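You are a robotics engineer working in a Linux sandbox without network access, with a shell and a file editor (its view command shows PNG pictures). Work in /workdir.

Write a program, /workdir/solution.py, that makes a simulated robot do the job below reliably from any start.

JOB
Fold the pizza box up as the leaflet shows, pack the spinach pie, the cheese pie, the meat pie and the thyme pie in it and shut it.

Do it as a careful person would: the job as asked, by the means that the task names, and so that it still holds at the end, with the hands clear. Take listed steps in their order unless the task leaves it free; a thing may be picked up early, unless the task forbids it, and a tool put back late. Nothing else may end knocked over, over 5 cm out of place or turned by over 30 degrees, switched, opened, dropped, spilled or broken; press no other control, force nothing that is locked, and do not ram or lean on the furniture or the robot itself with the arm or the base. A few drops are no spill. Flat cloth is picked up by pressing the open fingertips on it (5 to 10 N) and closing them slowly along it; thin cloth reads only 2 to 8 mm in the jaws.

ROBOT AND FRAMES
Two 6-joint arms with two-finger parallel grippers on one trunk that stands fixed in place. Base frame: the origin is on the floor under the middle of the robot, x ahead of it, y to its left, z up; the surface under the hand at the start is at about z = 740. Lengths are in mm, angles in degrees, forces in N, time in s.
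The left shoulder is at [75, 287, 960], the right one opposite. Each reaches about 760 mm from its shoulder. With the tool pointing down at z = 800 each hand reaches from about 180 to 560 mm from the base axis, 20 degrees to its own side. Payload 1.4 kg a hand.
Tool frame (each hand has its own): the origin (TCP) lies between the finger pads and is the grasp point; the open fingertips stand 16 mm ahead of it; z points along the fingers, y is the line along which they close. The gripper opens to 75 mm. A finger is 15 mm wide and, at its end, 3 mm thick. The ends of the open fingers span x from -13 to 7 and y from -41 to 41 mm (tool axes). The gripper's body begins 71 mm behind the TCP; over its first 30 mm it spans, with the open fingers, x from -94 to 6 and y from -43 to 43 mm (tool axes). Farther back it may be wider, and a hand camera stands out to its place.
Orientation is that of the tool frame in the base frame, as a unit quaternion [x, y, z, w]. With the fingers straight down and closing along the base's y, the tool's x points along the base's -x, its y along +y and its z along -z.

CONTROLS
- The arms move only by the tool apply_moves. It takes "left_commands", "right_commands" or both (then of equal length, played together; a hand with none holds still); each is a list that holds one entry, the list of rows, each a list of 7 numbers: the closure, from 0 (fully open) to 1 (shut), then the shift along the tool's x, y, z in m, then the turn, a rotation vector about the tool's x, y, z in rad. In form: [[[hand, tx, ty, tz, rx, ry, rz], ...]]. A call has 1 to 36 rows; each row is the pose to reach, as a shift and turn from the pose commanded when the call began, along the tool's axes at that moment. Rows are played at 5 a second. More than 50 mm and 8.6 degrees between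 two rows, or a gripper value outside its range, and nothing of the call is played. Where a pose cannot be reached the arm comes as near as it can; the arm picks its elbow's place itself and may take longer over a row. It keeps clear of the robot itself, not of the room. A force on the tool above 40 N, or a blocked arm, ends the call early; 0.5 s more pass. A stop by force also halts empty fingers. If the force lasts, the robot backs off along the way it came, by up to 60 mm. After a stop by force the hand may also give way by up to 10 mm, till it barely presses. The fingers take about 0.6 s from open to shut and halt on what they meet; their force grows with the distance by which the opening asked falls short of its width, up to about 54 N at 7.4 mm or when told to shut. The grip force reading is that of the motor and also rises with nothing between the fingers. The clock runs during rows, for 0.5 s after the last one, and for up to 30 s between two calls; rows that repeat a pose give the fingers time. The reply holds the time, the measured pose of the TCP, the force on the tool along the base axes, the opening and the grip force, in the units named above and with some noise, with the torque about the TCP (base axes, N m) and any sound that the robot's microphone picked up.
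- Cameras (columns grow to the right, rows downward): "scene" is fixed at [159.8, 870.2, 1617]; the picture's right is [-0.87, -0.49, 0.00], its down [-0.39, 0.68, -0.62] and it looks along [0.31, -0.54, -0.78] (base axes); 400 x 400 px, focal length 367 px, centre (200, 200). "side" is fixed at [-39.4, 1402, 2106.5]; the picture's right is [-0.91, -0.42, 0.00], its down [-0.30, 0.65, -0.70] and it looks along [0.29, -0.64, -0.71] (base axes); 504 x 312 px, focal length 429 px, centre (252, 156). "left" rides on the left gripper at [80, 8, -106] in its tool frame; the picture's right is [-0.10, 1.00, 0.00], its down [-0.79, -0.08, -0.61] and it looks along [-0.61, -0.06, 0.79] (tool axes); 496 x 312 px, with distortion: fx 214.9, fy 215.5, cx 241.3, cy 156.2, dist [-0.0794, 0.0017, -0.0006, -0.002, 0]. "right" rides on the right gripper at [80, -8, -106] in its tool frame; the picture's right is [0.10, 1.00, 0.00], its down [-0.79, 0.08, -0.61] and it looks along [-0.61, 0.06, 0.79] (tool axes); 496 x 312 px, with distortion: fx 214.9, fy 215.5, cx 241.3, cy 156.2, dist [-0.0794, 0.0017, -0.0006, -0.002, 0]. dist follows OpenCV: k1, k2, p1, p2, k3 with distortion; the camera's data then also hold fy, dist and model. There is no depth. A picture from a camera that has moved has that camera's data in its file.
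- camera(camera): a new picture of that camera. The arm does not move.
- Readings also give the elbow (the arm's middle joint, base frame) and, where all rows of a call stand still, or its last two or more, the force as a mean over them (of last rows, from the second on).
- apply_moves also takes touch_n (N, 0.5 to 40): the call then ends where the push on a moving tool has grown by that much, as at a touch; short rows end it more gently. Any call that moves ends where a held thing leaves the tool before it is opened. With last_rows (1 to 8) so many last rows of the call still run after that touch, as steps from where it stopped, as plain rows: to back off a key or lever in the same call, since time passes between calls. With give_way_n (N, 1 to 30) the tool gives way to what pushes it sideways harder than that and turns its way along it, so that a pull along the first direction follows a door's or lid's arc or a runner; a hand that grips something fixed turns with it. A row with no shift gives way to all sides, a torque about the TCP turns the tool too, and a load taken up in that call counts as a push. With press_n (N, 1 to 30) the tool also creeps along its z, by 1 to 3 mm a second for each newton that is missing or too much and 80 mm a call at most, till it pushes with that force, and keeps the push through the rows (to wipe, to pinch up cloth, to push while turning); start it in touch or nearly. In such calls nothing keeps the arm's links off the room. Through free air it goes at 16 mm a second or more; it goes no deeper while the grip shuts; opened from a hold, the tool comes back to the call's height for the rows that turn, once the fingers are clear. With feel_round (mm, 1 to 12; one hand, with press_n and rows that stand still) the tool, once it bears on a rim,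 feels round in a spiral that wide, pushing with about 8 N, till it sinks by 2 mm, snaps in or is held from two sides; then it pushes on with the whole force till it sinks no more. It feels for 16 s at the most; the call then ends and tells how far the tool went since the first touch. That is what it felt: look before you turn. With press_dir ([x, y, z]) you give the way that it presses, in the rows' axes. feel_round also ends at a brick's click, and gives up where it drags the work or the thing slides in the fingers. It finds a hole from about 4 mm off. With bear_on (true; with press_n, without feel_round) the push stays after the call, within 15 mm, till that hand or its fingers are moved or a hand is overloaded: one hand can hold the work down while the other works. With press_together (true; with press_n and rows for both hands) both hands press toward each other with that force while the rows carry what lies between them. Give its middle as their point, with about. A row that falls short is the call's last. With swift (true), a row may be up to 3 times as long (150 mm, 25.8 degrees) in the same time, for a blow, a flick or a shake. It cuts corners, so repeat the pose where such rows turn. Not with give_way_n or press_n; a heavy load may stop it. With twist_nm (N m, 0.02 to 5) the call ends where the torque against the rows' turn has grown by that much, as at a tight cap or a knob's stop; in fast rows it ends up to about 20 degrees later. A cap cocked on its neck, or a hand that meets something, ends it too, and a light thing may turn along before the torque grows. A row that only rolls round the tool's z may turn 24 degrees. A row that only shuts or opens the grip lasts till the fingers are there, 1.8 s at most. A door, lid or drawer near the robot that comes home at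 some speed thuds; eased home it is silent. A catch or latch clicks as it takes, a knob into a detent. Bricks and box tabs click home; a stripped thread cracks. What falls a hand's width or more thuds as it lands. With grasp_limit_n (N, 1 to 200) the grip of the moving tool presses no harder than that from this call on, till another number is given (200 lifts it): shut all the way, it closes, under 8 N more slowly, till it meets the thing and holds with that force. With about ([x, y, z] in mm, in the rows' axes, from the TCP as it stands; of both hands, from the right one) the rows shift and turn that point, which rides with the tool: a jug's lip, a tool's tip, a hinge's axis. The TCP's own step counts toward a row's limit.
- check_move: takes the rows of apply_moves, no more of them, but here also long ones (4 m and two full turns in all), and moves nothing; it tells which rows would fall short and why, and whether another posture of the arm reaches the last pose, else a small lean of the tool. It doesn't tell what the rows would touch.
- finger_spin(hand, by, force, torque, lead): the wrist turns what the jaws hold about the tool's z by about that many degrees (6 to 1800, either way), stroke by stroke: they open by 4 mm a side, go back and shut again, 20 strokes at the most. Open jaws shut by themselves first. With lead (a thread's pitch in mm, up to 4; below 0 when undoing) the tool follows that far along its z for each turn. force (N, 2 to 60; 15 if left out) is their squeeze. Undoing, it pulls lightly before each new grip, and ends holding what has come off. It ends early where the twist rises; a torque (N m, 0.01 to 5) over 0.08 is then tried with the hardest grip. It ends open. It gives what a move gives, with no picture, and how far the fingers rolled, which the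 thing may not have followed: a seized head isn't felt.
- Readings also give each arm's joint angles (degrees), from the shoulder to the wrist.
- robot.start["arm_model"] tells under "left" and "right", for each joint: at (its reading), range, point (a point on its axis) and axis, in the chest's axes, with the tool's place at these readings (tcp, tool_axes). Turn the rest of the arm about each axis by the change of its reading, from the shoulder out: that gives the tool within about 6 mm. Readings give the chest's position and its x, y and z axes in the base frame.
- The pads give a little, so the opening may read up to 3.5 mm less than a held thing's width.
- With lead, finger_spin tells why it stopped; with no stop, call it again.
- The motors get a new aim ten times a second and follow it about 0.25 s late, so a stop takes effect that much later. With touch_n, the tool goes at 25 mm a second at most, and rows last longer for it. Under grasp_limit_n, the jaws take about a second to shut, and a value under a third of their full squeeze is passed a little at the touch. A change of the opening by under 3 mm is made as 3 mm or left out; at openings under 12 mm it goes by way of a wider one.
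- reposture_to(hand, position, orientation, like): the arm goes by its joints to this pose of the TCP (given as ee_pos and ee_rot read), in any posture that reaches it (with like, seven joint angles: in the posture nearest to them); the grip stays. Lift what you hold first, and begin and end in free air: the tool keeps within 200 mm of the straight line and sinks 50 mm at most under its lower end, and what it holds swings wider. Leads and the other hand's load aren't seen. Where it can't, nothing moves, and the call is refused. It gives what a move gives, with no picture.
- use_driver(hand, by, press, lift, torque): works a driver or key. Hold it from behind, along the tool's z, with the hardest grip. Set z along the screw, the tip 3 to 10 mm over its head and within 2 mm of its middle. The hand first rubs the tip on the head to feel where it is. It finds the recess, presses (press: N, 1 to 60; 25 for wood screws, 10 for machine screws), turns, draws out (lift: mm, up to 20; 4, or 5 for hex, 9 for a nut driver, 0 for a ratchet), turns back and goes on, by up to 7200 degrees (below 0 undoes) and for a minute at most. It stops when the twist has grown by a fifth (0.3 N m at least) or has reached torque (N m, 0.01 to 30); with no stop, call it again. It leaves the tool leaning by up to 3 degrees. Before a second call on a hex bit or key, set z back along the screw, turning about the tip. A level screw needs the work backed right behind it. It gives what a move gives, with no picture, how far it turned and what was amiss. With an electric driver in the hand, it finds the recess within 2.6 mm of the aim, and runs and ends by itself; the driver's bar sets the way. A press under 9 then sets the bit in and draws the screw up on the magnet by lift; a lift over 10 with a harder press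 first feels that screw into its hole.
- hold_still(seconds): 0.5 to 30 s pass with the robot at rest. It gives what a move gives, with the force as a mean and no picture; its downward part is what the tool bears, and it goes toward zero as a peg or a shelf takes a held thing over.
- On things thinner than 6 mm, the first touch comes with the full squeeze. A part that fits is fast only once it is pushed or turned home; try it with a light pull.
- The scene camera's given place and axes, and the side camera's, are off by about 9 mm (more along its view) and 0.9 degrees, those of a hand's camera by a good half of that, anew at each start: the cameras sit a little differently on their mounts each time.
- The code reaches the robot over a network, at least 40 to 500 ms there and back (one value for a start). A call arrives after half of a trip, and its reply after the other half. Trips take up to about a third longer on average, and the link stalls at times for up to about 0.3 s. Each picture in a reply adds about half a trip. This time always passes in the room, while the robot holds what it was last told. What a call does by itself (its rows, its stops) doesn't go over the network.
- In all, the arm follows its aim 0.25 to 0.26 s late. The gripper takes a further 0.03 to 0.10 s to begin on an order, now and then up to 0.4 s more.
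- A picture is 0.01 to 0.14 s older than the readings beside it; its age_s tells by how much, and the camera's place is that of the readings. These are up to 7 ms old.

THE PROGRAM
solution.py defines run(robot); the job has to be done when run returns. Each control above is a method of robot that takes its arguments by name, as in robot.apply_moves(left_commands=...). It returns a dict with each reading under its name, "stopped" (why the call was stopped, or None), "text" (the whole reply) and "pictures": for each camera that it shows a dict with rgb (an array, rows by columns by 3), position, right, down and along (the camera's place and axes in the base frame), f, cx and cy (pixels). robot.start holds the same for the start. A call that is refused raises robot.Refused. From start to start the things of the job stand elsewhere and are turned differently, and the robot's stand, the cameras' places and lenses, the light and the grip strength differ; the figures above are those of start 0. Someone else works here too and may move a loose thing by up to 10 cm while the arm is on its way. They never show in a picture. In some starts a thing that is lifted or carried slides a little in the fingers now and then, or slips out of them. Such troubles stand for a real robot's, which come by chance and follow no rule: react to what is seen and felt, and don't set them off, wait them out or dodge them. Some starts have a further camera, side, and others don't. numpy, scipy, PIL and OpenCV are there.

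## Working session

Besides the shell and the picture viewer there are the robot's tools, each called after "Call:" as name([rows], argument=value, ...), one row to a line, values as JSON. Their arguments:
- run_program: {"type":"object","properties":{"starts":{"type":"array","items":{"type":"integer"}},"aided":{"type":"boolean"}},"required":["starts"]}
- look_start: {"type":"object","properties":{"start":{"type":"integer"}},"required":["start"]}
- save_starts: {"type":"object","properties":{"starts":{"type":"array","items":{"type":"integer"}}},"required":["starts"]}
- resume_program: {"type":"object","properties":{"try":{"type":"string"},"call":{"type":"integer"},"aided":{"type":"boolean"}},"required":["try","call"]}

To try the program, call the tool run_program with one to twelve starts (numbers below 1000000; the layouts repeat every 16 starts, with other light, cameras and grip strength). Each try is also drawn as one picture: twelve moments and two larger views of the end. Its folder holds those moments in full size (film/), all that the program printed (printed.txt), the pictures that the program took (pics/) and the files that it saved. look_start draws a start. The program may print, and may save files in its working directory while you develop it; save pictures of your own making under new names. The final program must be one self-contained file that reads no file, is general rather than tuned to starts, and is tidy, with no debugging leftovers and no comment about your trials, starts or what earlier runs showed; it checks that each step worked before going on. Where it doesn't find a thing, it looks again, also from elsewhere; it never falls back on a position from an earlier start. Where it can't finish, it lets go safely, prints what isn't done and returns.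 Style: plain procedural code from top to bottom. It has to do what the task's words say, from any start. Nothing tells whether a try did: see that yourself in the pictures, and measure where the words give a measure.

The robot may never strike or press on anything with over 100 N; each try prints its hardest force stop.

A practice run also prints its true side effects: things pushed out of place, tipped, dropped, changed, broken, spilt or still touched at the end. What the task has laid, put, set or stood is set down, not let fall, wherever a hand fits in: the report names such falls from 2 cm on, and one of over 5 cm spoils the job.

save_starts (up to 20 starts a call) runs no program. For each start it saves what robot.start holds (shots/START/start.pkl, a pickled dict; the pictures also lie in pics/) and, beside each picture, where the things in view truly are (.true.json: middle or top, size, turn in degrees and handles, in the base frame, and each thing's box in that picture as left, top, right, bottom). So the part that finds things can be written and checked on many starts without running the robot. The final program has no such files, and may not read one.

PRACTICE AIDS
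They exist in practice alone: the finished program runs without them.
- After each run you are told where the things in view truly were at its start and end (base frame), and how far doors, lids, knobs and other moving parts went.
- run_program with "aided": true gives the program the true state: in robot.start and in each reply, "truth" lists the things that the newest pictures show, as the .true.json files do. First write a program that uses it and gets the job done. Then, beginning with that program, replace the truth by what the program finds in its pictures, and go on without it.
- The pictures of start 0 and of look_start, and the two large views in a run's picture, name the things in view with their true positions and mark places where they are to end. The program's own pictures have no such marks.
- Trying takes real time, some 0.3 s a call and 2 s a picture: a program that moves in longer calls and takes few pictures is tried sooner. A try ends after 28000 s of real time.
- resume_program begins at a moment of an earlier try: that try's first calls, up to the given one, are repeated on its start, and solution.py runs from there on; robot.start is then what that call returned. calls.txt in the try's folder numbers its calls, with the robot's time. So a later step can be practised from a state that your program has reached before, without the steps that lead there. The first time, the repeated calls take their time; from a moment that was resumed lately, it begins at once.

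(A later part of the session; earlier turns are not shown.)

```bash
cd /workdir && ls && wc -l src/*.py
```

```text
boxm.py
core.py
d.sh
dry.py
e1.py
e10.py
e11.py
e12.py
e13.py
e14.py
e15.py
e16.py
e17.py
e18.py
e2.py
e3.py
e4.py
e5.py
e6.py
e7.py
e8.py
e9.py
ecommon.py
empty.py
h0.py
h1.py
kin.py
lib0.py
m.py
mk.sh
mv.py
pics
res5.pkl
runs
shots
solution.py
src
start0
t.py
v
   54 src/00_head.py
   74 src/10_arm.py
   98 src/20_box.py
  258 src/30_see.py
  235 src/40_move.py
  622 src/50_steps.py
   83 src/80_dev.py
 1424 total
```

```bash
cd /workdir && cat src/00_head.py src/10_arm.py src/20_box.py
```

```text
"""Folds a pizza box from its flat blank, packs four pies into it and shuts it."""
from types import SimpleNamespace

import cv2
import numpy as np
from scipy.spatial.transform import Rotation

TABLE = 740.0
HANDS = ("left", "right")
UP = np.array([0.0, 0.0, 1.0])


class Failed(Exception):
    """A step could not be done."""


# ---------------------------------------------------------------- small geometry

def turn(axis, degrees):
    x, y, z = axis
    c, s = np.cos(np.radians(degrees)), np.sin(np.radians(degrees))
    k = 1 - c
    return np.array([[c + x * x * k, x * y * k - z * s, x * z * k + y * s],
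                     [y * x * k + z * s, c + y * y * k, y * z * k - x * s],
                     [z * x * k - y * s, z * y * k + x * s, c + z * z * k]])


def from_vector(degrees):
    size = np.linalg.norm(degrees)
    return turn(np.asarray(degrees) / size, size) if size > 1e-9 else np.eye(3)


def to_vector(R):
    return np.degrees(Rotation.from_matrix(R).as_rotvec())


def unit(v):
    v = np.asarray(v, float)
    return v / (np.linalg.norm(v, axis=-1, keepdims=True) + 1e-12)


def cross(a, b):
    return np.stack([a[..., 1] * b[..., 2] - a[..., 2] * b[..., 1],
                     a[..., 2] * b[..., 0] - a[..., 0] * b[..., 2],
                     a[..., 0] * b[..., 1] - a[..., 1] * b[..., 0]], -1)


def tool_axes(z, y):
    """The tool's axes with the fingers along z, closing as nearly along y as may be."""
    z = unit(z)
    x = unit(cross(np.asarray(y, float), z))
    return np.array([x, cross(z, x), z]).T


# ---------------------------------------------------------------- the arms

JOINTS = [0, 1, 3, 4, 5, 6]
LINK_MASS = np.array([1.2, 0.8, 0.45, 0.4, 0.7])
# How an arm differs from its readings: joint offsets, joint scale, sag per N m,
# place and lean of its foot, place and lean of its camera.
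OFFSET, SCALE, SAG, FOOT, MOUNT = slice(0, 6), slice(6, 12), slice(12, 16), slice(16, 22), slice(22, 28)
ARM_MEAN = np.r_[np.zeros(12), 0.0, 0.4, 0.6, 0.3, np.zeros(12)]
ARM_SPREAD = np.r_[[2.0] * 3, [3.0] * 3, [1.0] * 6, 0.2, 0.4, 0.6, 0.6, 9, 7, 4, 1, 1.2, 1, 4, 4, 4, 0.5, 0.5, 0.5]
MID_JOINTS = np.array([0, 20, 90, 60, 90, 0])


def make_arm(start, hand):
    model = start["arm_model"][hand]
    chest, axes = np.array(start["chest position"]), np.array(start["chest axes"]).T
    return SimpleNamespace(
        at=np.array(model["at"])[JOINTS], range=np.array(model["range"])[JOINTS],
        points=np.array(model["point"])[JOINTS] @ axes.T + chest,
        axes=unit(np.array(model["axis"])[JOINTS] @ axes.T), tcp=axes @ model["tcp"] + chest,
        R=Rotation.from_matrix(axes @ np.array(model["tool_axes"]).T).as_matrix())


def forward(arm, q):
    """The tool's place and axes, and each joint's place and axis, at these joint angles."""
    R, t = np.eye(3), np.zeros(3)
    points, axes = np.empty((6, 3)), np.empty((6, 3))
    for i in range(6):
        points[i], axes[i] = R @ arm.points[i] + t, R @ arm.axes[i]
        R = R @ turn(arm.axes[i], q[i] - arm.at[i])
        t = points[i] - R @ arm.points[i]
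    return R @ arm.tcp + t, R @ arm.R, points, axes


def weight_torques(p, R, points, axes):
    centres = np.vstack([(points[1:4] + points[2:5]) / 2, points[5], p + R @ [-40, 0, -80]])
    arms = [LINK_MASS[j - 1:] @ (centres[j - 1:] - points[j]) for j in range(1, 5)]
    return 9.81e-3 * (cross(np.array(arms), -UP) * axes[1:5]).sum(1)


def true_forward(arm, errors, q):
    """Where the tool truly is when the joints read q."""
    sag = np.r_[0, errors[SAG] * weight_torques(*forward(arm, q)), 0]
    p, R, points, axes = forward(arm, q + errors[OFFSET] + errors[SCALE] * (q - MID_JOINTS) / 100 + sag)
    lean, foot = from_vector(errors[FOOT][3:]), arm.points[0]
    shift = foot + errors[FOOT][:3] - lean @ foot
    return lean @ p + shift, lean @ R, points @ lean.T + shift, axes @ lean.T


def error_effects(arm, errors, q, point):
    """Shift (mm) and turn (degrees) of a point on the tool for a unit of each of the arm's errors."""
    p, R, points, axes = true_forward(arm, errors, q)
    joint = np.vstack([np.radians(cross(axes, point - points)).T, axes.T])
    foot = np.eye(6)
    foot[:3, 3:] = np.radians(cross(np.eye(3), point - arm.points[0])).T
    return np.hstack([joint, joint * (q - MID_JOINTS) / 100, joint[:, 1:5] * weight_torques(p, R, points, axes),
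                      foot, np.zeros((6, 6))])


def inverse(arm, errors, p, R, q):
    """Joint readings that bring the tool truly to a pose, and how far they fall short of it."""
    for _ in range(40):
        now, axes_now, points, axes = true_forward(arm, errors, q)
        miss = np.r_[p - now, 3.5 * to_vector(R @ axes_now.T)]
        if np.linalg.norm(miss) < 0.1:
            break
        J = np.vstack([np.radians(cross(axes, now - points)).T, 3.5 * axes.T])
        step = np.linalg.solve(J.T @ J + 0.005 * np.eye(6), J.T @ miss)
        moved = np.clip(q + step * min(1, 25 / np.abs(step).max()), arm.range[:, 0] + 1, arm.range[:, 1] - 1)
        if np.abs(moved - q).max() < 0.005:
            break
        q = moved
    return q, np.linalg.norm(miss)


# ---------------------------------------------------------------- the blank
# Flat, in mm from the middle of its bottom: u across it, v along it toward the lid.

HALF_CARD = 1.5


def mirrored(points):
    return [(-u, v) for u, v in points[::-1]]


def symmetric(points):
    return points + mirrored(points)


SIDE = [(96.5, -98.3), (149.7, -98.3), (149.7, 98.3), (96.5, 98.3)]
BACK_EAR = [(98.8, 98.3), (147.9, 98.3), (147.9, 137.5), (138.3, 159), (98.8, 159)]
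FRONT_EAR = [(u, -v) for u, v in BACK_EAR[::-1]]
WING = [(91.9, 163), (103, 167.6), (116.6, 180.4), (126.6, 195.6), (135, 212.6), (135, 326), (91.9, 341.6)]
INNER = [(36, -213.5), (38, -216.5), (68, -216.5), (70, -213.5), (90.6, -213.5), (93.4, -161.5)]
# Each panel: what it hangs on, a point of its crease, the crease's axis, its outline.
PANELS = {
    "bottom": (None, None, None, symmetric([(96.5, -101.6), (96.5, 101.6)])),
    "far side": ("bottom", (96.5, 0), (0, -1), SIDE),
    "near side": ("bottom", (-96.5, 0), (0, 1), mirrored(SIDE)),
    "far front ear": ("far side", (123, -98.3), (-1, 0), FRONT_EAR),
    "near front ear": ("near side", (-123, -98.3), (-1, 0), mirrored(FRONT_EAR)),
    "far back ear": ("far side", (123, 98.3), (1, 0), BACK_EAR),
    "near back ear": ("near side", (-123, 98.3), (1, 0), mirrored(BACK_EAR)),
    "front": ("bottom", (0, -101.6), (-1, 0), symmetric([(96, -154.8), (96, -101.6)])),
    "top": ("front", (0, -154.8), (-1, 0), symmetric([(93.4, -161.5), (93.4, -154.8)])),
    "inner": ("top", (0, -161.5), (-1, 0), symmetric(INNER)),
    "back": ("bottom", (0, 101.6), (1, 0), symmetric([(95.5, 101.6), (95.5, 154.6)])),
    "lid": ("back", (0, 154.6), (1, 0), symmetric([(91.9, 154.6), (91.9, 348.2)])),
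    "far wing": ("lid", (91.9, 270), (0, -1), WING),
    "near wing": ("lid", (-91.9, 270), (0, 1), mirrored(WING)),
    "flap": ("lid", (0, 348.2), (1, 0), symmetric([(85.7, 348.2), (74.4, 392.5)])),
}
NAMES = list(PANELS)
OUTLINES = [np.array(panel[3], float) for panel in PANELS.values()]
# The box's state: x, y and heading of its bottom, then the angle of each crease.
CREASE = {name: 2 + k for k, name in enumerate(NAMES) if k}


def hangs_on(name, other):
    return name is not None and (name == other or hangs_on(PANELS[name][0], other))


CARRIES = np.array([[hangs_on(name, other) for other in NAMES[1:]] for name in NAMES], float)


def panel_frames(box):
    """For each panel the turn and shift that take it from the flat blank to its place."""
    R, t = np.empty((len(NAMES), 3, 3)), np.empty((len(NAMES), 3))
    R[0], t[0] = turn(UP, box[2]), (box[0], box[1], TABLE + HALF_CARD)
    for name, index in CREASE.items():
        parent, point, axis, _ = PANELS[name]
        k, j, point = index - 2, NAMES.index(parent), np.array([*point, 0.0])
        R[k] = R[j] @ turn((*axis, 0), box[index])
        t[k] = t[j] + R[j] @ point - R[k] @ point
    return R, t


def placed(frames, panel, local):
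    return np.einsum("nij,nj->ni", frames[0][panel], local) + frames[1][panel]


def within(outline, points):
    a, b = outline[:, None], np.roll(outline, -1, 0)[:, None]
    spans = (a[..., 1] > points[:, 1]) != (b[..., 1] > points[:, 1])
    x = a[..., 0] + (points[:, 1] - a[..., 1]) * (b[..., 0] - a[..., 0]) / (b[..., 1] - a[..., 1] + 1e-12)
    return (spans & (points[:, 0] < x)).sum(0) % 2 == 1


def first_card(frames, eye, points):
    """On each ray from the eye through a point: how far (1 at the point) the first card lies, and which."""
    nearest, which = np.full(len(points), np.inf), np.full(len(points), -1)
    for k, outline in enumerate(OUTLINES):
        origin, rays = (eye - frames[1][k]) @ frames[0][k], (points - eye) @ frames[0][k]
        for face in (-HALF_CARD, HALF_CARD):
            far = (face - origin[2]) / (rays[:, 2] + 1e-12)
            met = (far > 0) & (far < nearest) & within(outline, origin[:2] + far[:, None] * rays[:, :2])
            nearest[met], which[met] = far[met], k
    return nearest, which


def edge_points(spacing):
    rows = []
    for k, outline in enumerate(OUTLINES):
        for a, b in zip(outline, np.roll(outline, -1, 0)):
            count = int(np.linalg.norm(b - a) / spacing)
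            rows += [(k, *(a + (b - a) * (i + 0.5) / count), 0, *unit(b - a), 0) for i in range(count)]
    rows = np.array(rows)
    return rows[:, 0].astype(int), rows[:, 1:4], rows[:, 4:7]


EDGE_PANEL, EDGE_POINT, EDGE_WAY = edge_points(5.0)
```

```bash
cd /workdir && cat src/40_move.py
```

```text
# ---------------------------------------------------------------- moving
# Poses are true ones; the estimate of the arm's errors turns them into commands.

TIP = np.array([2.0, 0.0, 16.0])
STIFFNESS = np.array([160.0, 80.0, 80.0, 12.0, 10.5, 11.0])
TRUNK = (np.array([-150.0, -430.0, 800.0]), np.array([152.0, 430.0, 850.0]))


def begin(robot):
    start = robot.start
    job = SimpleNamespace(robot=robot, arm={hand: make_arm(start, hand) for hand in HANDS},
                          q={}, aim={}, told={}, grip={}, tray=None)
    job.x = np.r_[np.zeros(17), ARM_MEAN, ARM_MEAN, np.zeros(12)]
    job.P = np.diag(np.r_[30, 30, 4, [0.2] * 14, ARM_SPREAD, ARM_SPREAD, FIXED_SPREAD, FIXED_SPREAD] ** 2)
    note(job, start)
    for hand in HANDS:
        resume(job, hand)
        job.grip[hand] = start[hand + "_opening"]
    return job


def note(job, reply):
    job.reading = reply
    for hand in HANDS:
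        q = np.array(reply[hand + "_joint angles"])[JOINTS]
        p, R, points, axes = forward(job.arm[hand], q)
        J = np.radians(cross(axes, p - points)).T
        job.q[hand] = q + J.T @ np.linalg.solve(J @ J.T + 4 * np.eye(3), reply[hand + "_ee_pos"] - p)


def resume(job, hand):
    """Takes the pose that the arm has for the one commanded, as at the start or after a stop."""
    job.aim[hand] = job.q[hand].copy()
    job.told[hand] = forward(job.arm[hand], job.q[hand])[:2]


def pose(job, hand):
    return true_forward(job.arm[hand], job.x[PART[hand]], job.q[hand])[:2]


def aimed_pose(job, hand):
    return true_forward(job.arm[hand], job.x[PART[hand]], job.aim[hand])[:2]


def opening_of(job, hand):
    return job.reading[hand + "_opening"]


def force_on(job, hand):
    return np.array(job.reading.get(hand + "_mean force", job.reading[hand + "_wrist_force"]))


def solve(job, hand, p, R, q=None):
    """The joint readings for a pose, or None if it is out of reach."""
    q, miss = inverse(job.arm[hand], job.x[PART[hand]], p, R, job.aim[hand] if q is None else q)
    return q if miss < 1 else None


def hand_points(opening):
    """Points on the hand behind its fingertips, in tool axes."""
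    points = [(x, y, z) for x in (6, -44, -94) for y in (-43, 0, 43) for z in (-71, -101)]
    points += [(x, side * (opening / 2 + out), -60) for side in (-1, 1) for x, out in ((6, 20), (-35, 15), (-72, 8))]
    points += [(92, y, z) for y in (-22, 22) for z in (-92, -122)] + [(45, 0, -112)]
    points += [(-44 + 40 * np.cos(a), 40 * np.sin(a), z) for a in np.arange(6) * np.pi / 3 for z in (-140, -190)]
    return np.array(points)


def from_block(points, low, high):
    return np.linalg.norm(np.maximum(np.maximum(low - points, points - high), 0), axis=-1).min()


def from_capsule(points, a, b, radius):
    share = np.clip((points - a) @ (b - a) / ((b - a) @ (b - a)), 0, 1)
    return np.linalg.norm(points - a - share[:, None] * (b - a), axis=1).min() - radius


def from_card(frames, points):
    return min(from_block((points - t) @ R, (*outline.min(0), -HALF_CARD), (*outline.max(0), HALF_CARD))
               for R, t, outline in zip(*frames, OUTLINES))


def clearance(job, hand, q, opening, frames, tips=False):
    """The room (mm) left between a hand and the robot, the table, the tray and the box."""
    p, R, joints, _ = true_forward(job.arm[hand], job.x[PART[hand]], q)
    points = hand_points(opening)
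    if tips:
        points = np.vstack([points, [(x, y * opening / 2, z) for x, z in ((2, 16), (-25, -15)) for y in (-1, 1)]])
    points = points @ R.T + p
    other = HANDS[hand == "left"]
    room = [from_block(points, *TRUNK) - 25, from_block(joints[3:5], *TRUNK) - 70, points[:, 2].min() - TABLE - 8,
            from_capsule(points, joints[0] - 70 * UP, joints[1], 70), from_capsule(points, joints[1], joints[2], 55),
            from_card(frames, points) - 6]
    room += [from_capsule(points, a, b, radius + 12) for a, b, radius in arm_capsules(job, other, job.q[other])]
    if job.tray is not None:
        room.append(from_block((points - job.tray[0]) @ job.tray[1], -TRAY_BLOCK, TRAY_BLOCK) - 8)
    return min(room)


def ease(job, hand, poses):
    """How much room and joint travel is left over a list of (place, axes, opening); below 0 it can't be done."""
    q, least, limits, frames = MID_JOINTS * 1.0, np.inf, job.arm[hand].range, panel_frames(job.x[BOX])
    for p, R, opening in poses:
        q = solve(job, hand, p, R, q)
        if q is None:
            return -np.inf
        travel_left = min((q - limits[:, 0]).min() - 3, (limits[:, 1] - q).min() - 3, (q[2] - 25) / 2)
        least = min(least, 2 * travel_left, clearance(job, hand, q, opening, frames))
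        if least < 0:
            break
    return least


def choose(job, hand, styles, poses_of, enough=20):
    """The first of the styles whose poses leave enough room, else the roomiest that can be done, else None."""
    best, most = None, 0
    for style in styles:
        room = ease(job, hand, poses_of(style))
        if room >= enough:
            return style
        if room >= most:
            best, most = style, room
    return best


def downward(job, hand, point, lean, roll):
    """Tool axes with the fingers leaning out from the arm's foot toward a point, rolled about their length."""
    away = point - job.arm[hand].points[0]
    return turn(UP, np.degrees(np.arctan2(away[1], away[0]))) @ turn((0, 1, 0), -lean) @ turn(UP, roll) \
        @ np.diag([-1.0, 1.0, -1.0])


def play(job, hand, steps, **options):
    """Plays a list of (joint readings, opening) as rows. Gives why it was stopped, or None."""
    steps = list(steps)
    while steps:
        (p0, R0), rows = job.told[hand], []
        while steps and len(rows) < 36 and (not rows or np.linalg.norm(rows[-1][4:]) < 2.5):
            q, opening = steps.pop(0)
            p, R = forward(job.arm[hand], q)[:2]
            rows.append([float(np.clip(1 - opening / 75, 0, 1)), *((p - p0) @ R0 / 1000).tolist(),
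                         *np.radians(to_vector(R0.T @ R)).tolist()])
        commands = {hand + "_commands": [rows]}
        verdict = job.robot.check_move(**commands)["text"]
        if "fall short" in verdict:
            raise Failed(verdict)
        reply = job.robot.apply_moves(**commands, **options)
        note(job, reply)
        job.told[hand], job.aim[hand], job.grip[hand] = (p, R), q, opening
        if reply["stopped"]:
            for each in HANDS:
                resume(job, each)
            return reply["stopped"]
    return None


def follow(job, hand, way, speed=10.0, spin=4.0, rest=1, **options):
    """Goes along straight lines through the poses of way, each (place, axes, opening)."""
    q, (p0, R0), steps = job.aim[hand], aimed_pose(job, hand), []
    for p, R, opening in way:
        swing = to_vector(R @ R0.T)
        count = int(max(np.linalg.norm(p - p0) / speed, np.linalg.norm(swing) / spin)) + 1
        for share in np.arange(1, count + 1) / count:
            q = solve(job, hand, p0 + share * (p - p0), from_vector(share * swing) @ R0, q)
            if q is None:
                raise Failed("a pose is out of the %s arm's reach" % hand)
            steps.append((q, opening))
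        p0, R0 = p, R
    return play(job, hand, steps + steps[-1:] * rest, **options)


def joint_steps(arm, q0, q):
    poses = [forward(arm, q0 + share * (q - q0))[:2] for share in np.linspace(0, 1, 11)]
    pace = max(max(np.linalg.norm(b[0] - a[0]) / 38, np.linalg.norm(to_vector(b[1] @ a[1].T)) / 7.5)
               for a, b in zip(poses, poses[1:]))
    count = int(10 * pace) + 1
    return [q0 + (q - q0) * (i + 1) / count for i in range(count)]


def travel(job, hand, p, R, opening):
    """Goes by the joints through free air, as high and as far out as it must."""
    if np.abs(job.aim[hand] - job.q[hand]).max() > 2:
        resume(job, hand)
    q0, q = job.aim[hand], solve(job, hand, p, R, MID_JOINTS * 1.0)
    if q is None:
        raise Failed("a pose is out of the %s arm's reach" % hand)
    frames, wide = panel_frames(job.x[BOX]), max(opening, job.grip[hand])
    needed = min(15, *(clearance(job, hand, end, wide, frames, True) - 3 for end in (q0, q)))
    paths = []
    for rise, out in ((0, 0), (6, 0), (12, 0), (4, 15), (20, 0), (12, 15), (8, 30), (30, 0), (20, 30), (42, 0)):
        lift = np.array([0, 0.6 * out - rise, -out, 0.6 * rise + 0.4 * out, 0, 0])
        stops = np.clip([q0, q0 + lift, q + lift, q] if rise else [q0, q], *(job.arm[hand].range + (1, -1)).T)
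        path = [step for a, b in zip(stops, stops[1:]) for step in joint_steps(job.arm[hand], a, b)]
        paths.append((min(clearance(job, hand, step, wide, frames, True) for step in path), path))
        if paths[-1][0] >= needed:
            break
    room, path = max(paths, key=lambda option: option[0])
    if room < min(needed, 0) - 5:
        raise Failed("the %s hand has no free way" % hand)
    if play(job, hand, [(step, opening) for step in path + path[-1:] * 2]):
        raise Failed("the %s hand was stopped on its way" % hand)


def bearing(job, hand, p, R, force, point):
    """The pose to command so that the soft arm rests at (p, R) and pushes with this force at the point."""
    q = solve(job, hand, p, R)
    if q is None:
        raise Failed("a pose is out of the %s arm's reach" % hand)
    arm, errors = job.arm[hand], job.x[PART[hand]]
    points, axes = true_forward(arm, errors, q)[2:]
    give = np.degrees(cross(axes, point - points) @ force / 1000 / STIFFNESS)
    return true_forward(arm, errors, q + give * min(1, 21 / (np.abs(give).max() + 1e-9)))[:2]


def pressing(job, hand, p, R, newtons, point):
    """As bearing, for a push down that spares the soft wrist as far as friction allows."""
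    line = point - (p + R @ (-44, 0, -190))
    slant = line[:2] / -line[2]
    slant *= min(1, 0.2 / (np.linalg.norm(slant) + 1e-9))
    return bearing(job, hand, p, R, newtons * np.r_[slant, -1], point)


def settle(job, hand, p, R, opening, tries=2, within=1.0):
    """Takes out what the joints' friction leaves between the tool and a pose."""
    for _ in range(tries):
        now, axes = pose(job, hand)
        if np.linalg.norm(now - p) < within and np.linalg.norm(to_vector(R @ axes.T)) < 0.6 * within:
            break
        aim, aim_axes = aimed_pose(job, hand)
        follow(job, hand, [(aim + p - now, R @ axes.T @ aim_axes, opening)])


def look(job, *cameras):
    return [make_view(job, camera, job.robot.camera(camera=camera)["pictures"][camera]) for camera in cameras]
```

```bash
cd /workdir && sed -n 1,330p src/50_steps.py
```

```text
# ---------------------------------------------------------------- finding the box

TRAY_BLOCK = np.array([88.0, 98.0, 24.0])


def heading(job):
    return turn(UP, job.x[2])


def at(job, u, v, height):
    return heading(job) @ (u, v, 0) + (job.x[0], job.x[1], TABLE + height)


def observe(job, *cameras):
    views = look(job, *cameras)
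    job.x, job.P, counts = fit_views(job, views)
    return views, counts


def unsettle(job, shift, swing):
    """Lets the box's place be less sure, as after it has been touched."""
    for index, spread in enumerate((shift, shift, swing)):
        loosen(job, index, spread)


def view_from(job, hand, target, distance, roll=0, least_lean=0):
    """Brings a hand to where its camera sees the target in the free half of its picture."""
    def poses_of(style):
        R = downward(job, hand, target, *style[:2])
        return [(target - R @ (style[2] * unit([-0.28, 0, 0.96]) + (80, 0, -106)), R, 75)]

    styles = [(lean, roll * share, distance + extra) for extra in (0, 60) for share in (1, 0.6, 0)
              for lean in range(least_lean, 61, 10)]
    style = choose(job, hand, styles, poses_of, 25)
    if style is None:
        return False
    travel(job, hand, *poses_of(style)[0])
    return True


def facing(job, hand):
    """The quarter turn from the box's u axis that a hand's camera faces most nearly."""
    x = aimed_pose(job, hand)[1][:, 0] @ heading(job)
    return 90 * round(np.degrees(np.arctan2(-x[1], -x[0])) / 90)


def survey(job, v, way=None, distance=250, hand="left"):
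    """Looks at the box around a point of its middle line, facing this many degrees from its u axis."""
    target = at(job, 0, v, 0)
    away = target - job.arm[hand].points[0]
    roll = job.x[2] + (facing(job, hand) if way is None else way) - np.degrees(np.arctan2(away[1], away[0]))
    view_from(job, hand, target, distance, (roll + 180) % 360 - 180)
    return observe(job, hand, "scene")


def calibrate(job, hand, sights):
    for u, v, distance, roll, lean in sights:
        if view_from(job, hand, at(job, u, v, 0), distance, roll, lean):
            views = look(job, hand)
            learn_mount(job, views[0])
            job.x, job.P, _ = fit_views(job, views)


def felt_height(job, hand, local, height):
    """Learns from a point of the hand that rests on something at this height over the table."""
    p, R = pose(job, hand)
    point, row = p + R @ local, np.zeros(len(job.x))
    row[PART[hand]] = error_effects(job.arm[hand], job.x[PART[hand]], job.q[hand], point)[2]
    miss = TABLE + height - point[2]
    if abs(miss) < 8:
        measure(job, row, miss, 0.8)


# ---------------------------------------------------------------- raising a flap that lies flat

WIDTH = {"near side": 53.2, "far side": 53.2, "near wing": 43.1, "far wing": 43.1, "flap": 44.3, "inner": 52.0}
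SIDE_PLACES, WING_PLACES = (0, -30, 30, -60, 60, -84, 84), (0, -40, 40)
PLACES = {"near side": SIDE_PLACES, "far side": SIDE_PLACES, "near wing": WING_PLACES, "far wing": WING_PLACES,
          "flap": (0, -30, 30, -58, 58), "inner": (0, -18, 18)}


def hinge(job, name, along):
    """A point on a crease, and the level direction from there out over its flap."""
    parent, point, axis, _ = PANELS[name]
    R, t = (part[NAMES.index(parent)] for part in panel_frames(job.x[BOX]))
    axis = np.array([*axis, 0.0])
    return R @ ((*point, 0) + along * axis) + t, unit(cross(UP, R @ axis))


def rising(out, degrees):
    return out * np.cos(np.radians(degrees)) + UP * np.sin(np.radians(degrees))


def jaws(out, side, tilt, inner_tip, opening):
    """The pose with one fingertip at a point and the other further out, the hand tilted inward."""
    R = tool_axes(rising(out, tilt - 90), side * rising(out, tilt))
    return inner_tip + rising(out, tilt) * opening / 2 - R @ TIP, R


def flap_site(job, name, tilts, last_pose):
    """Where along a flap, which way round and how far tilted the left hand can work on it, or None."""
    def site_of(style):
        crease, out = hinge(job, name, style[0])
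        return SimpleNamespace(hand="left", name=name, along=style[0], side=style[1], tilt=style[2],
                               crease=crease, out=out, extra=0.0)

    def poses_of(style):
        site = site_of(style)
        tip, wide, last = last_pose(site)
        return [(*jaws(site.out, site.side, 0, tip + 70 * UP, wide), wide),
                (*jaws(site.out, site.side, -3, tip, wide), wide), last]

    for tilt in tilts:
        style = choose(job, "left", [(along, side, tilt) for along in PLACES[name] for side in (1, -1)], poses_of)
        if style:
            return site_of(style)
    return None


def pinning_site(job, name, tilts, inset, gap):
    def last_pose(site):
        tip = site.crease - inset * site.out
        wide = min(75, inset + 8 + WIDTH[name] * np.cos(np.radians(job.x[CREASE[name]])))
        return tip, wide, (*jaws(site.out, site.side, site.tilt, tip, gap), gap)

    return flap_site(job, name, tilts, last_pose)


def clamping_site(job, name, tilts):
    def last_pose(site):
        wide = WIDTH[name] * np.cos(np.radians(job.x[CREASE[name]])) + 18
        return site.crease - 12 * site.out, wide, (*fork_pose(site, grip_depth(job, name), 92 + site.tilt, 2 + site.tilt), 3)

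    return flap_site(job, name, tilts, last_pose)


def straddle(job, site, spare, wide):
    """Sets one fingertip a little beyond a flap's edge and the other on the card inside its crease."""
    hand, name = site.hand, site.name
    for above in (True, False):
        site.crease, site.out = hinge(job, name, site.along)
        angle = np.radians(job.x[CREASE[name]])
        site.reach = WIDTH[name] * np.cos(angle) + HALF_CARD * np.sin(angle)
        site.tip = site.crease + (site.reach + spare - wide) * site.out + HALF_CARD * UP
        p, R = jaws(site.out, site.side, LEVEL_TILT, site.tip, wide)
        if above:
            travel(job, hand, p + (WIDTH[name] * np.sin(angle) + 45) * UP, R, wide)
            unsettle(job, 1.5, 0.3)
            observe(job, hand)
    follow(job, hand, [(p + 6 * UP, R, wide)], speed=12, grasp_limit_n=200)
    settle(job, hand, p + 6 * UP, R, wide, within=1.2)
    aim, axes = aimed_pose(job, hand)
    follow(job, hand, [(aim - 11 * UP, axes, wide)], speed=3)
    felt_height(job, hand, TIP, 1.2)


def pinned(job, site, tilt, gap, newtons, slant, share=0.0):
    """The pose to command for the inner fingertip to pin the card down, pushing inward by a share of that."""
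    force = -newtons * ((1 + site.extra) * UP + slant * site.out)
    return bearing(job, site.hand, *jaws(site.out, site.side, tilt, site.tip, gap), force, site.tip + share * gap * site.out)


def pin(job, site, tilt, gap, newtons, slant, share, opening):
    """Pins the card down, and makes up for what the push then lacks."""
    follow(job, site.hand, [(*pinned(job, site, tilt, gap, newtons, slant, share), opening)], speed=14, rest=2)
    site.extra = float(np.clip(site.extra + 1 - (force_on(job, site.hand)[2] + 1.5) / newtons, -0.2, 0.3))


def leave(job, site, tilt, gap):
    """Eases off a flap, lets it spring back and rises."""
    hand, out, side = site.hand, site.out, site.side
    follow(job, hand, [(*pinned(job, site, tilt, 75, 6, 0), 75)], speed=14, rest=2)
    follow(job, hand, [(*jaws(out, side, tilt, site.tip + 5 * UP, 75), 75)], speed=20, spin=6, rest=0)


def pinch_flap(job, site, inset):
    """Pinches a low flap's edge against a fingertip that pins the card, and tilts it up. Tells if it held."""
    hand, start = site.hand, job.x[CREASE[site.name]]
    wide = min(75, WIDTH[site.name] + inset + 10)
    straddle(job, site, 4.5, wide)
    gap = min(wide - 8, site.reach + inset)
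    follow(job, hand, [(*pinned(job, site, LEVEL_TILT, wide, 11, 0.33, 0.45), wide)], speed=14, rest=0)
    site.tip = site.crease + (site.reach - gap) * site.out + HALF_CARD * UP
    follow(job, hand, [(*pinned(job, site, LEVEL_TILT, gap, 11, 0.33, 0.45), gap - 1)], rest=4)
    pin(job, site, LEVEL_TILT, gap, 25, 0.2, 0.1, gap - 1)
    follow(job, hand, [(*pinned(job, site, LEVEL_TILT, gap, 25, 0.2, 0.1), 0)], rest=3, grasp_limit_n=20)
    way = [(*pinned(job, site, tilt, gap, np.interp(tilt, (22, 45), (25, 16)), np.interp(tilt, (18, 45), (0.2, -0.3)), -0.2), 0)
           for tilt in np.linspace(0, site.tilt, int(site.tilt / 2.5))]
    stopped = follow(job, hand, way, speed=30, spin=6, rest=15)
    held = not stopped and opening_of(job, hand) > WIDTH[site.name] - 16
    DEBUG(job, site, 'pinch')
    leave(job, site, site.tilt, gap)
    follow(job, hand, [(*jaws(site.out, site.side, 0, site.tip + 65 * UP, 75), 75)], speed=14, spin=6)
    loosen(job, CREASE[site.name], 6, max(start, 0.65 * (site.tilt + start + inset / 2 - 12) if held else 8))
    unsettle(job, 4, 1.2)
    return held


def fork_pose(site, depth, angle, tilt):
    """The pose whose outer pad has a flap's edge that deep, while the inner fingertip rides on its face."""
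    out, width, slant = site.out, WIDTH[site.name], np.radians(angle - tilt)
    gap = min(width * np.cos(slant), depth / np.tan(slant)) + 3 * np.sin(slant)
    edge = site.crease + width * rising(out, angle) + HALF_CARD * np.sin(slant) * rising(out, tilt)
    return jaws(out, site.side, tilt, edge + depth * rising(out, tilt - 90) - gap * rising(out, tilt), gap)


def grip_depth(job, name):
    return min(22, WIDTH[name] * np.sin(np.radians(job.x[CREASE[name]])) - HALF_CARD)


def stand_flap(job, site):
    """Shuts the jaws on a flap that is part way up, which stands it between them, and tilts it inward."""
    hand = site.hand
    straddle(job, site, 7, min(75, WIDTH[site.name] * np.cos(np.radians(job.x[CREASE[site.name]])) + 18))
    start, depth = job.x[CREASE[site.name]], grip_depth(job, site.name)
    way = [(*fork_pose(site, depth, angle, 0), 0) for angle in np.linspace(start, 90, 20)]
    if start > 30:
        follow(job, hand, [(*way[0][:2], job.grip[hand])], rest=0)
    follow(job, hand, way[:1], rest=4, grasp_limit_n=22)
    follow(job, hand, way[1:], rest=2)
    held = 0.8 < opening_of(job, hand) < 9
    way = [fork_pose(site, depth, 90 + tilt, tilt) for tilt in np.arange(site.tilt, -1, -3.0)[::-1]]
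    if held:
        follow(job, hand, [(p - 3 * UP, R, 0) for p, R in way], speed=14, rest=18, grasp_limit_n=50)
        DEBUG(job, site, 'stand')
        follow(job, hand, [(p, R, 0) for p, R in way[::-2]], speed=25, spin=6.5, rest=0)
    follow(job, hand, [(*way[0], 55)], rest=3)
    follow(job, hand, [(way[0][0] + 45 * UP, way[0][1], 55)], speed=14)
    loosen(job, CREASE[site.name], 8, max(start, rest_angle(87 + site.tilt)) if held else start)
    unsettle(job, 6, 2)


def rest_angle(bend):
    return 0.64 * (bend - 11)


def crease_flap(job, site, bend):
    """Pins the card well inside a standing flap, and bends the flap down over it by closing the jaws."""
    hand, tilt = site.hand, site.tilt
    straddle(job, site, 5, 75)
    pin(job, site, 0, 75, 17, 0.1, 0, 75)
    follow(job, hand, [(*pinned(job, site, step, 75, 14, 0.1), 75) for step in np.linspace(0, tilt, 11)], speed=30, spin=6)
    inset = (site.crease - site.tip) @ site.out
    radius, way = inset * np.sin(np.radians(tilt)) + 2, []
    last = np.sqrt(inset ** 2 + radius ** 2 + 2 * inset * radius * np.cos(np.radians(bend)))
    for gap in np.arange(last, 72, 3.2)[::-1]:
        angle = np.arccos(np.clip((gap ** 2 - inset ** 2 - radius ** 2) / (2 * inset * radius), -1, 0))
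        past = max(np.degrees(angle) - 90 - tilt, 0)
        lean = np.degrees(np.arcsin(radius * np.sin(angle) / gap)) - 2 if past else tilt
        way.append((*pinned(job, site, lean, gap, np.interp(gap - last, (18, 30), (21, 16)), 0.28, past / 90), gap - 1))
    follow(job, hand, way, speed=45, spin=8, rest=35 - len(way))
    DEBUG(job, site, 'crease %.0f inset %.0f last %.1f lean %.0f' % (bend, inset, last, lean))
    follow(job, hand, [(*pinned(job, site, lean, 75, 12, 0.1), 75)], speed=45, spin=8, rest=0)
    follow(job, hand, [(*pinned(job, site, 0, 75, 8, 0), 75)], speed=14, rest=0)
    follow(job, hand, [(*jaws(site.out, site.side, 0, site.tip + rise * UP, 75), 75) for rise in (6, 75)], speed=14, spin=6)
    loosen(job, CREASE[site.name], 8, max(job.x[CREASE[site.name]], rest_angle(bend - 9)))
    unsettle(job, 6, 2)


def raise_flap(job, name, least):
    """Works a flap up stage by stage, till it stays at the least angle or more."""
    middle, bend = PANELS[name][1][1] * 0.8, 166
    for attempt in range(10):
        angle = job.x[CREASE[name]]
        if angle >= least:
            return
        tilts = [tilt for tilt in (62, 57, 52, 45, 38, 30, 22, 12) if angle + 9 < rest_angle(87 + tilt)]
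        if angle < 19:
            deep = angle < 3.5 and attempt > 0
            site = pinning_site(job, name, *(((17,), 20, 70) if deep else ((45, 40, 35, 30, 22), 2, WIDTH[name])))
            site and pinch_flap(job, site, 24 if deep else 2)
        elif site := clamping_site(job, name, tilts):
            stand_flap(job, site)
        elif site := pinning_site(job, name, (32, 27), 68 - WIDTH[name] * np.cos(np.radians(angle)), 40):
            crease_flap(job, site, bend)
            bend = min(bend + 4, 174)
        if not site:
            raise Failed("the %s is out of reach" % name)
        survey(job, middle)
        AFTER(job, name)
    raise Failed("the %s does not stay up" % name)


LEVEL_TILT = -2.4


# ---------------------------------------------------------------- moving and holding the box

def room_at(job, place):
    """The room that the box would have there, to the tray and to whatever stands beyond it."""
    points = placed(panel_frames(np.r_[place, job.x[3:17]]), EDGE_PANEL, EDGE_POINT)
    return min(job.far_limit - points[:, 0].max(),
               from_block((points - job.tray[0]) @ job.tray[1], -TRAY_BLOCK, TRAY_BLOCK) - 12)


def best_place(job, wish, least_x):
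    """The place nearest to the wish that the box can slide to."""
    now = job.x[:3]
    needed = min(0, room_at(job, now) - 2)
    steps = np.stack(np.meshgrid(np.arange(-120, 121, 12), np.arange(0, 300, 12), (-12, -6, 0, 6, 12)), -1).reshape(-1, 3)
    for step in sorted(steps, key=lambda step: np.linalg.norm(step * (2, 1, 6))):
        place = wish + step
        if place[0] >= least_x and room_at(job, place) >= 0 and \
                all(room_at(job, now + share * (place - now)) >= needed for share in np.linspace(0.1, 0.9, 9)):
            return place
    return now.copy()


def wall_grip(place, u, v, side, rise):
    B = turn(UP, place[2])
    R = B @ tool_axes(-UP, (side, 0, 0))
    return B @ (u, v, 0) + (place[0], place[1], TABLE + 28 + rise) - R @ TIP, R


def shift_box(job, wish, least_x):
    """Slides the box by a standing side wall to the best place near the wish."""
    for _ in range(3):
        goal = best_place(job, np.array(wish, float), least_x)
        if np.linalg.norm((goal - job.x[:3]) * (1, 0.6, 4)) < 22:
            return
        styles = [(name, v, side) for v in (40, 0, 70, -40) for name in ("near side", "far side") for side in (1, -1)
                  if job.x[CREASE[name]] > 45]

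        def poses_of(style):
            u = PANELS[style[0]][1][0]
            return [(*wall_grip(place, u, *style[1:], rise), 56) for place in (job.x[:3], goal) for rise in (50, 0)]

        style = choose(job, "left", styles, poses_of)
        if style is None:
            raise Failed("no wall to slide the box by is in reach")
```

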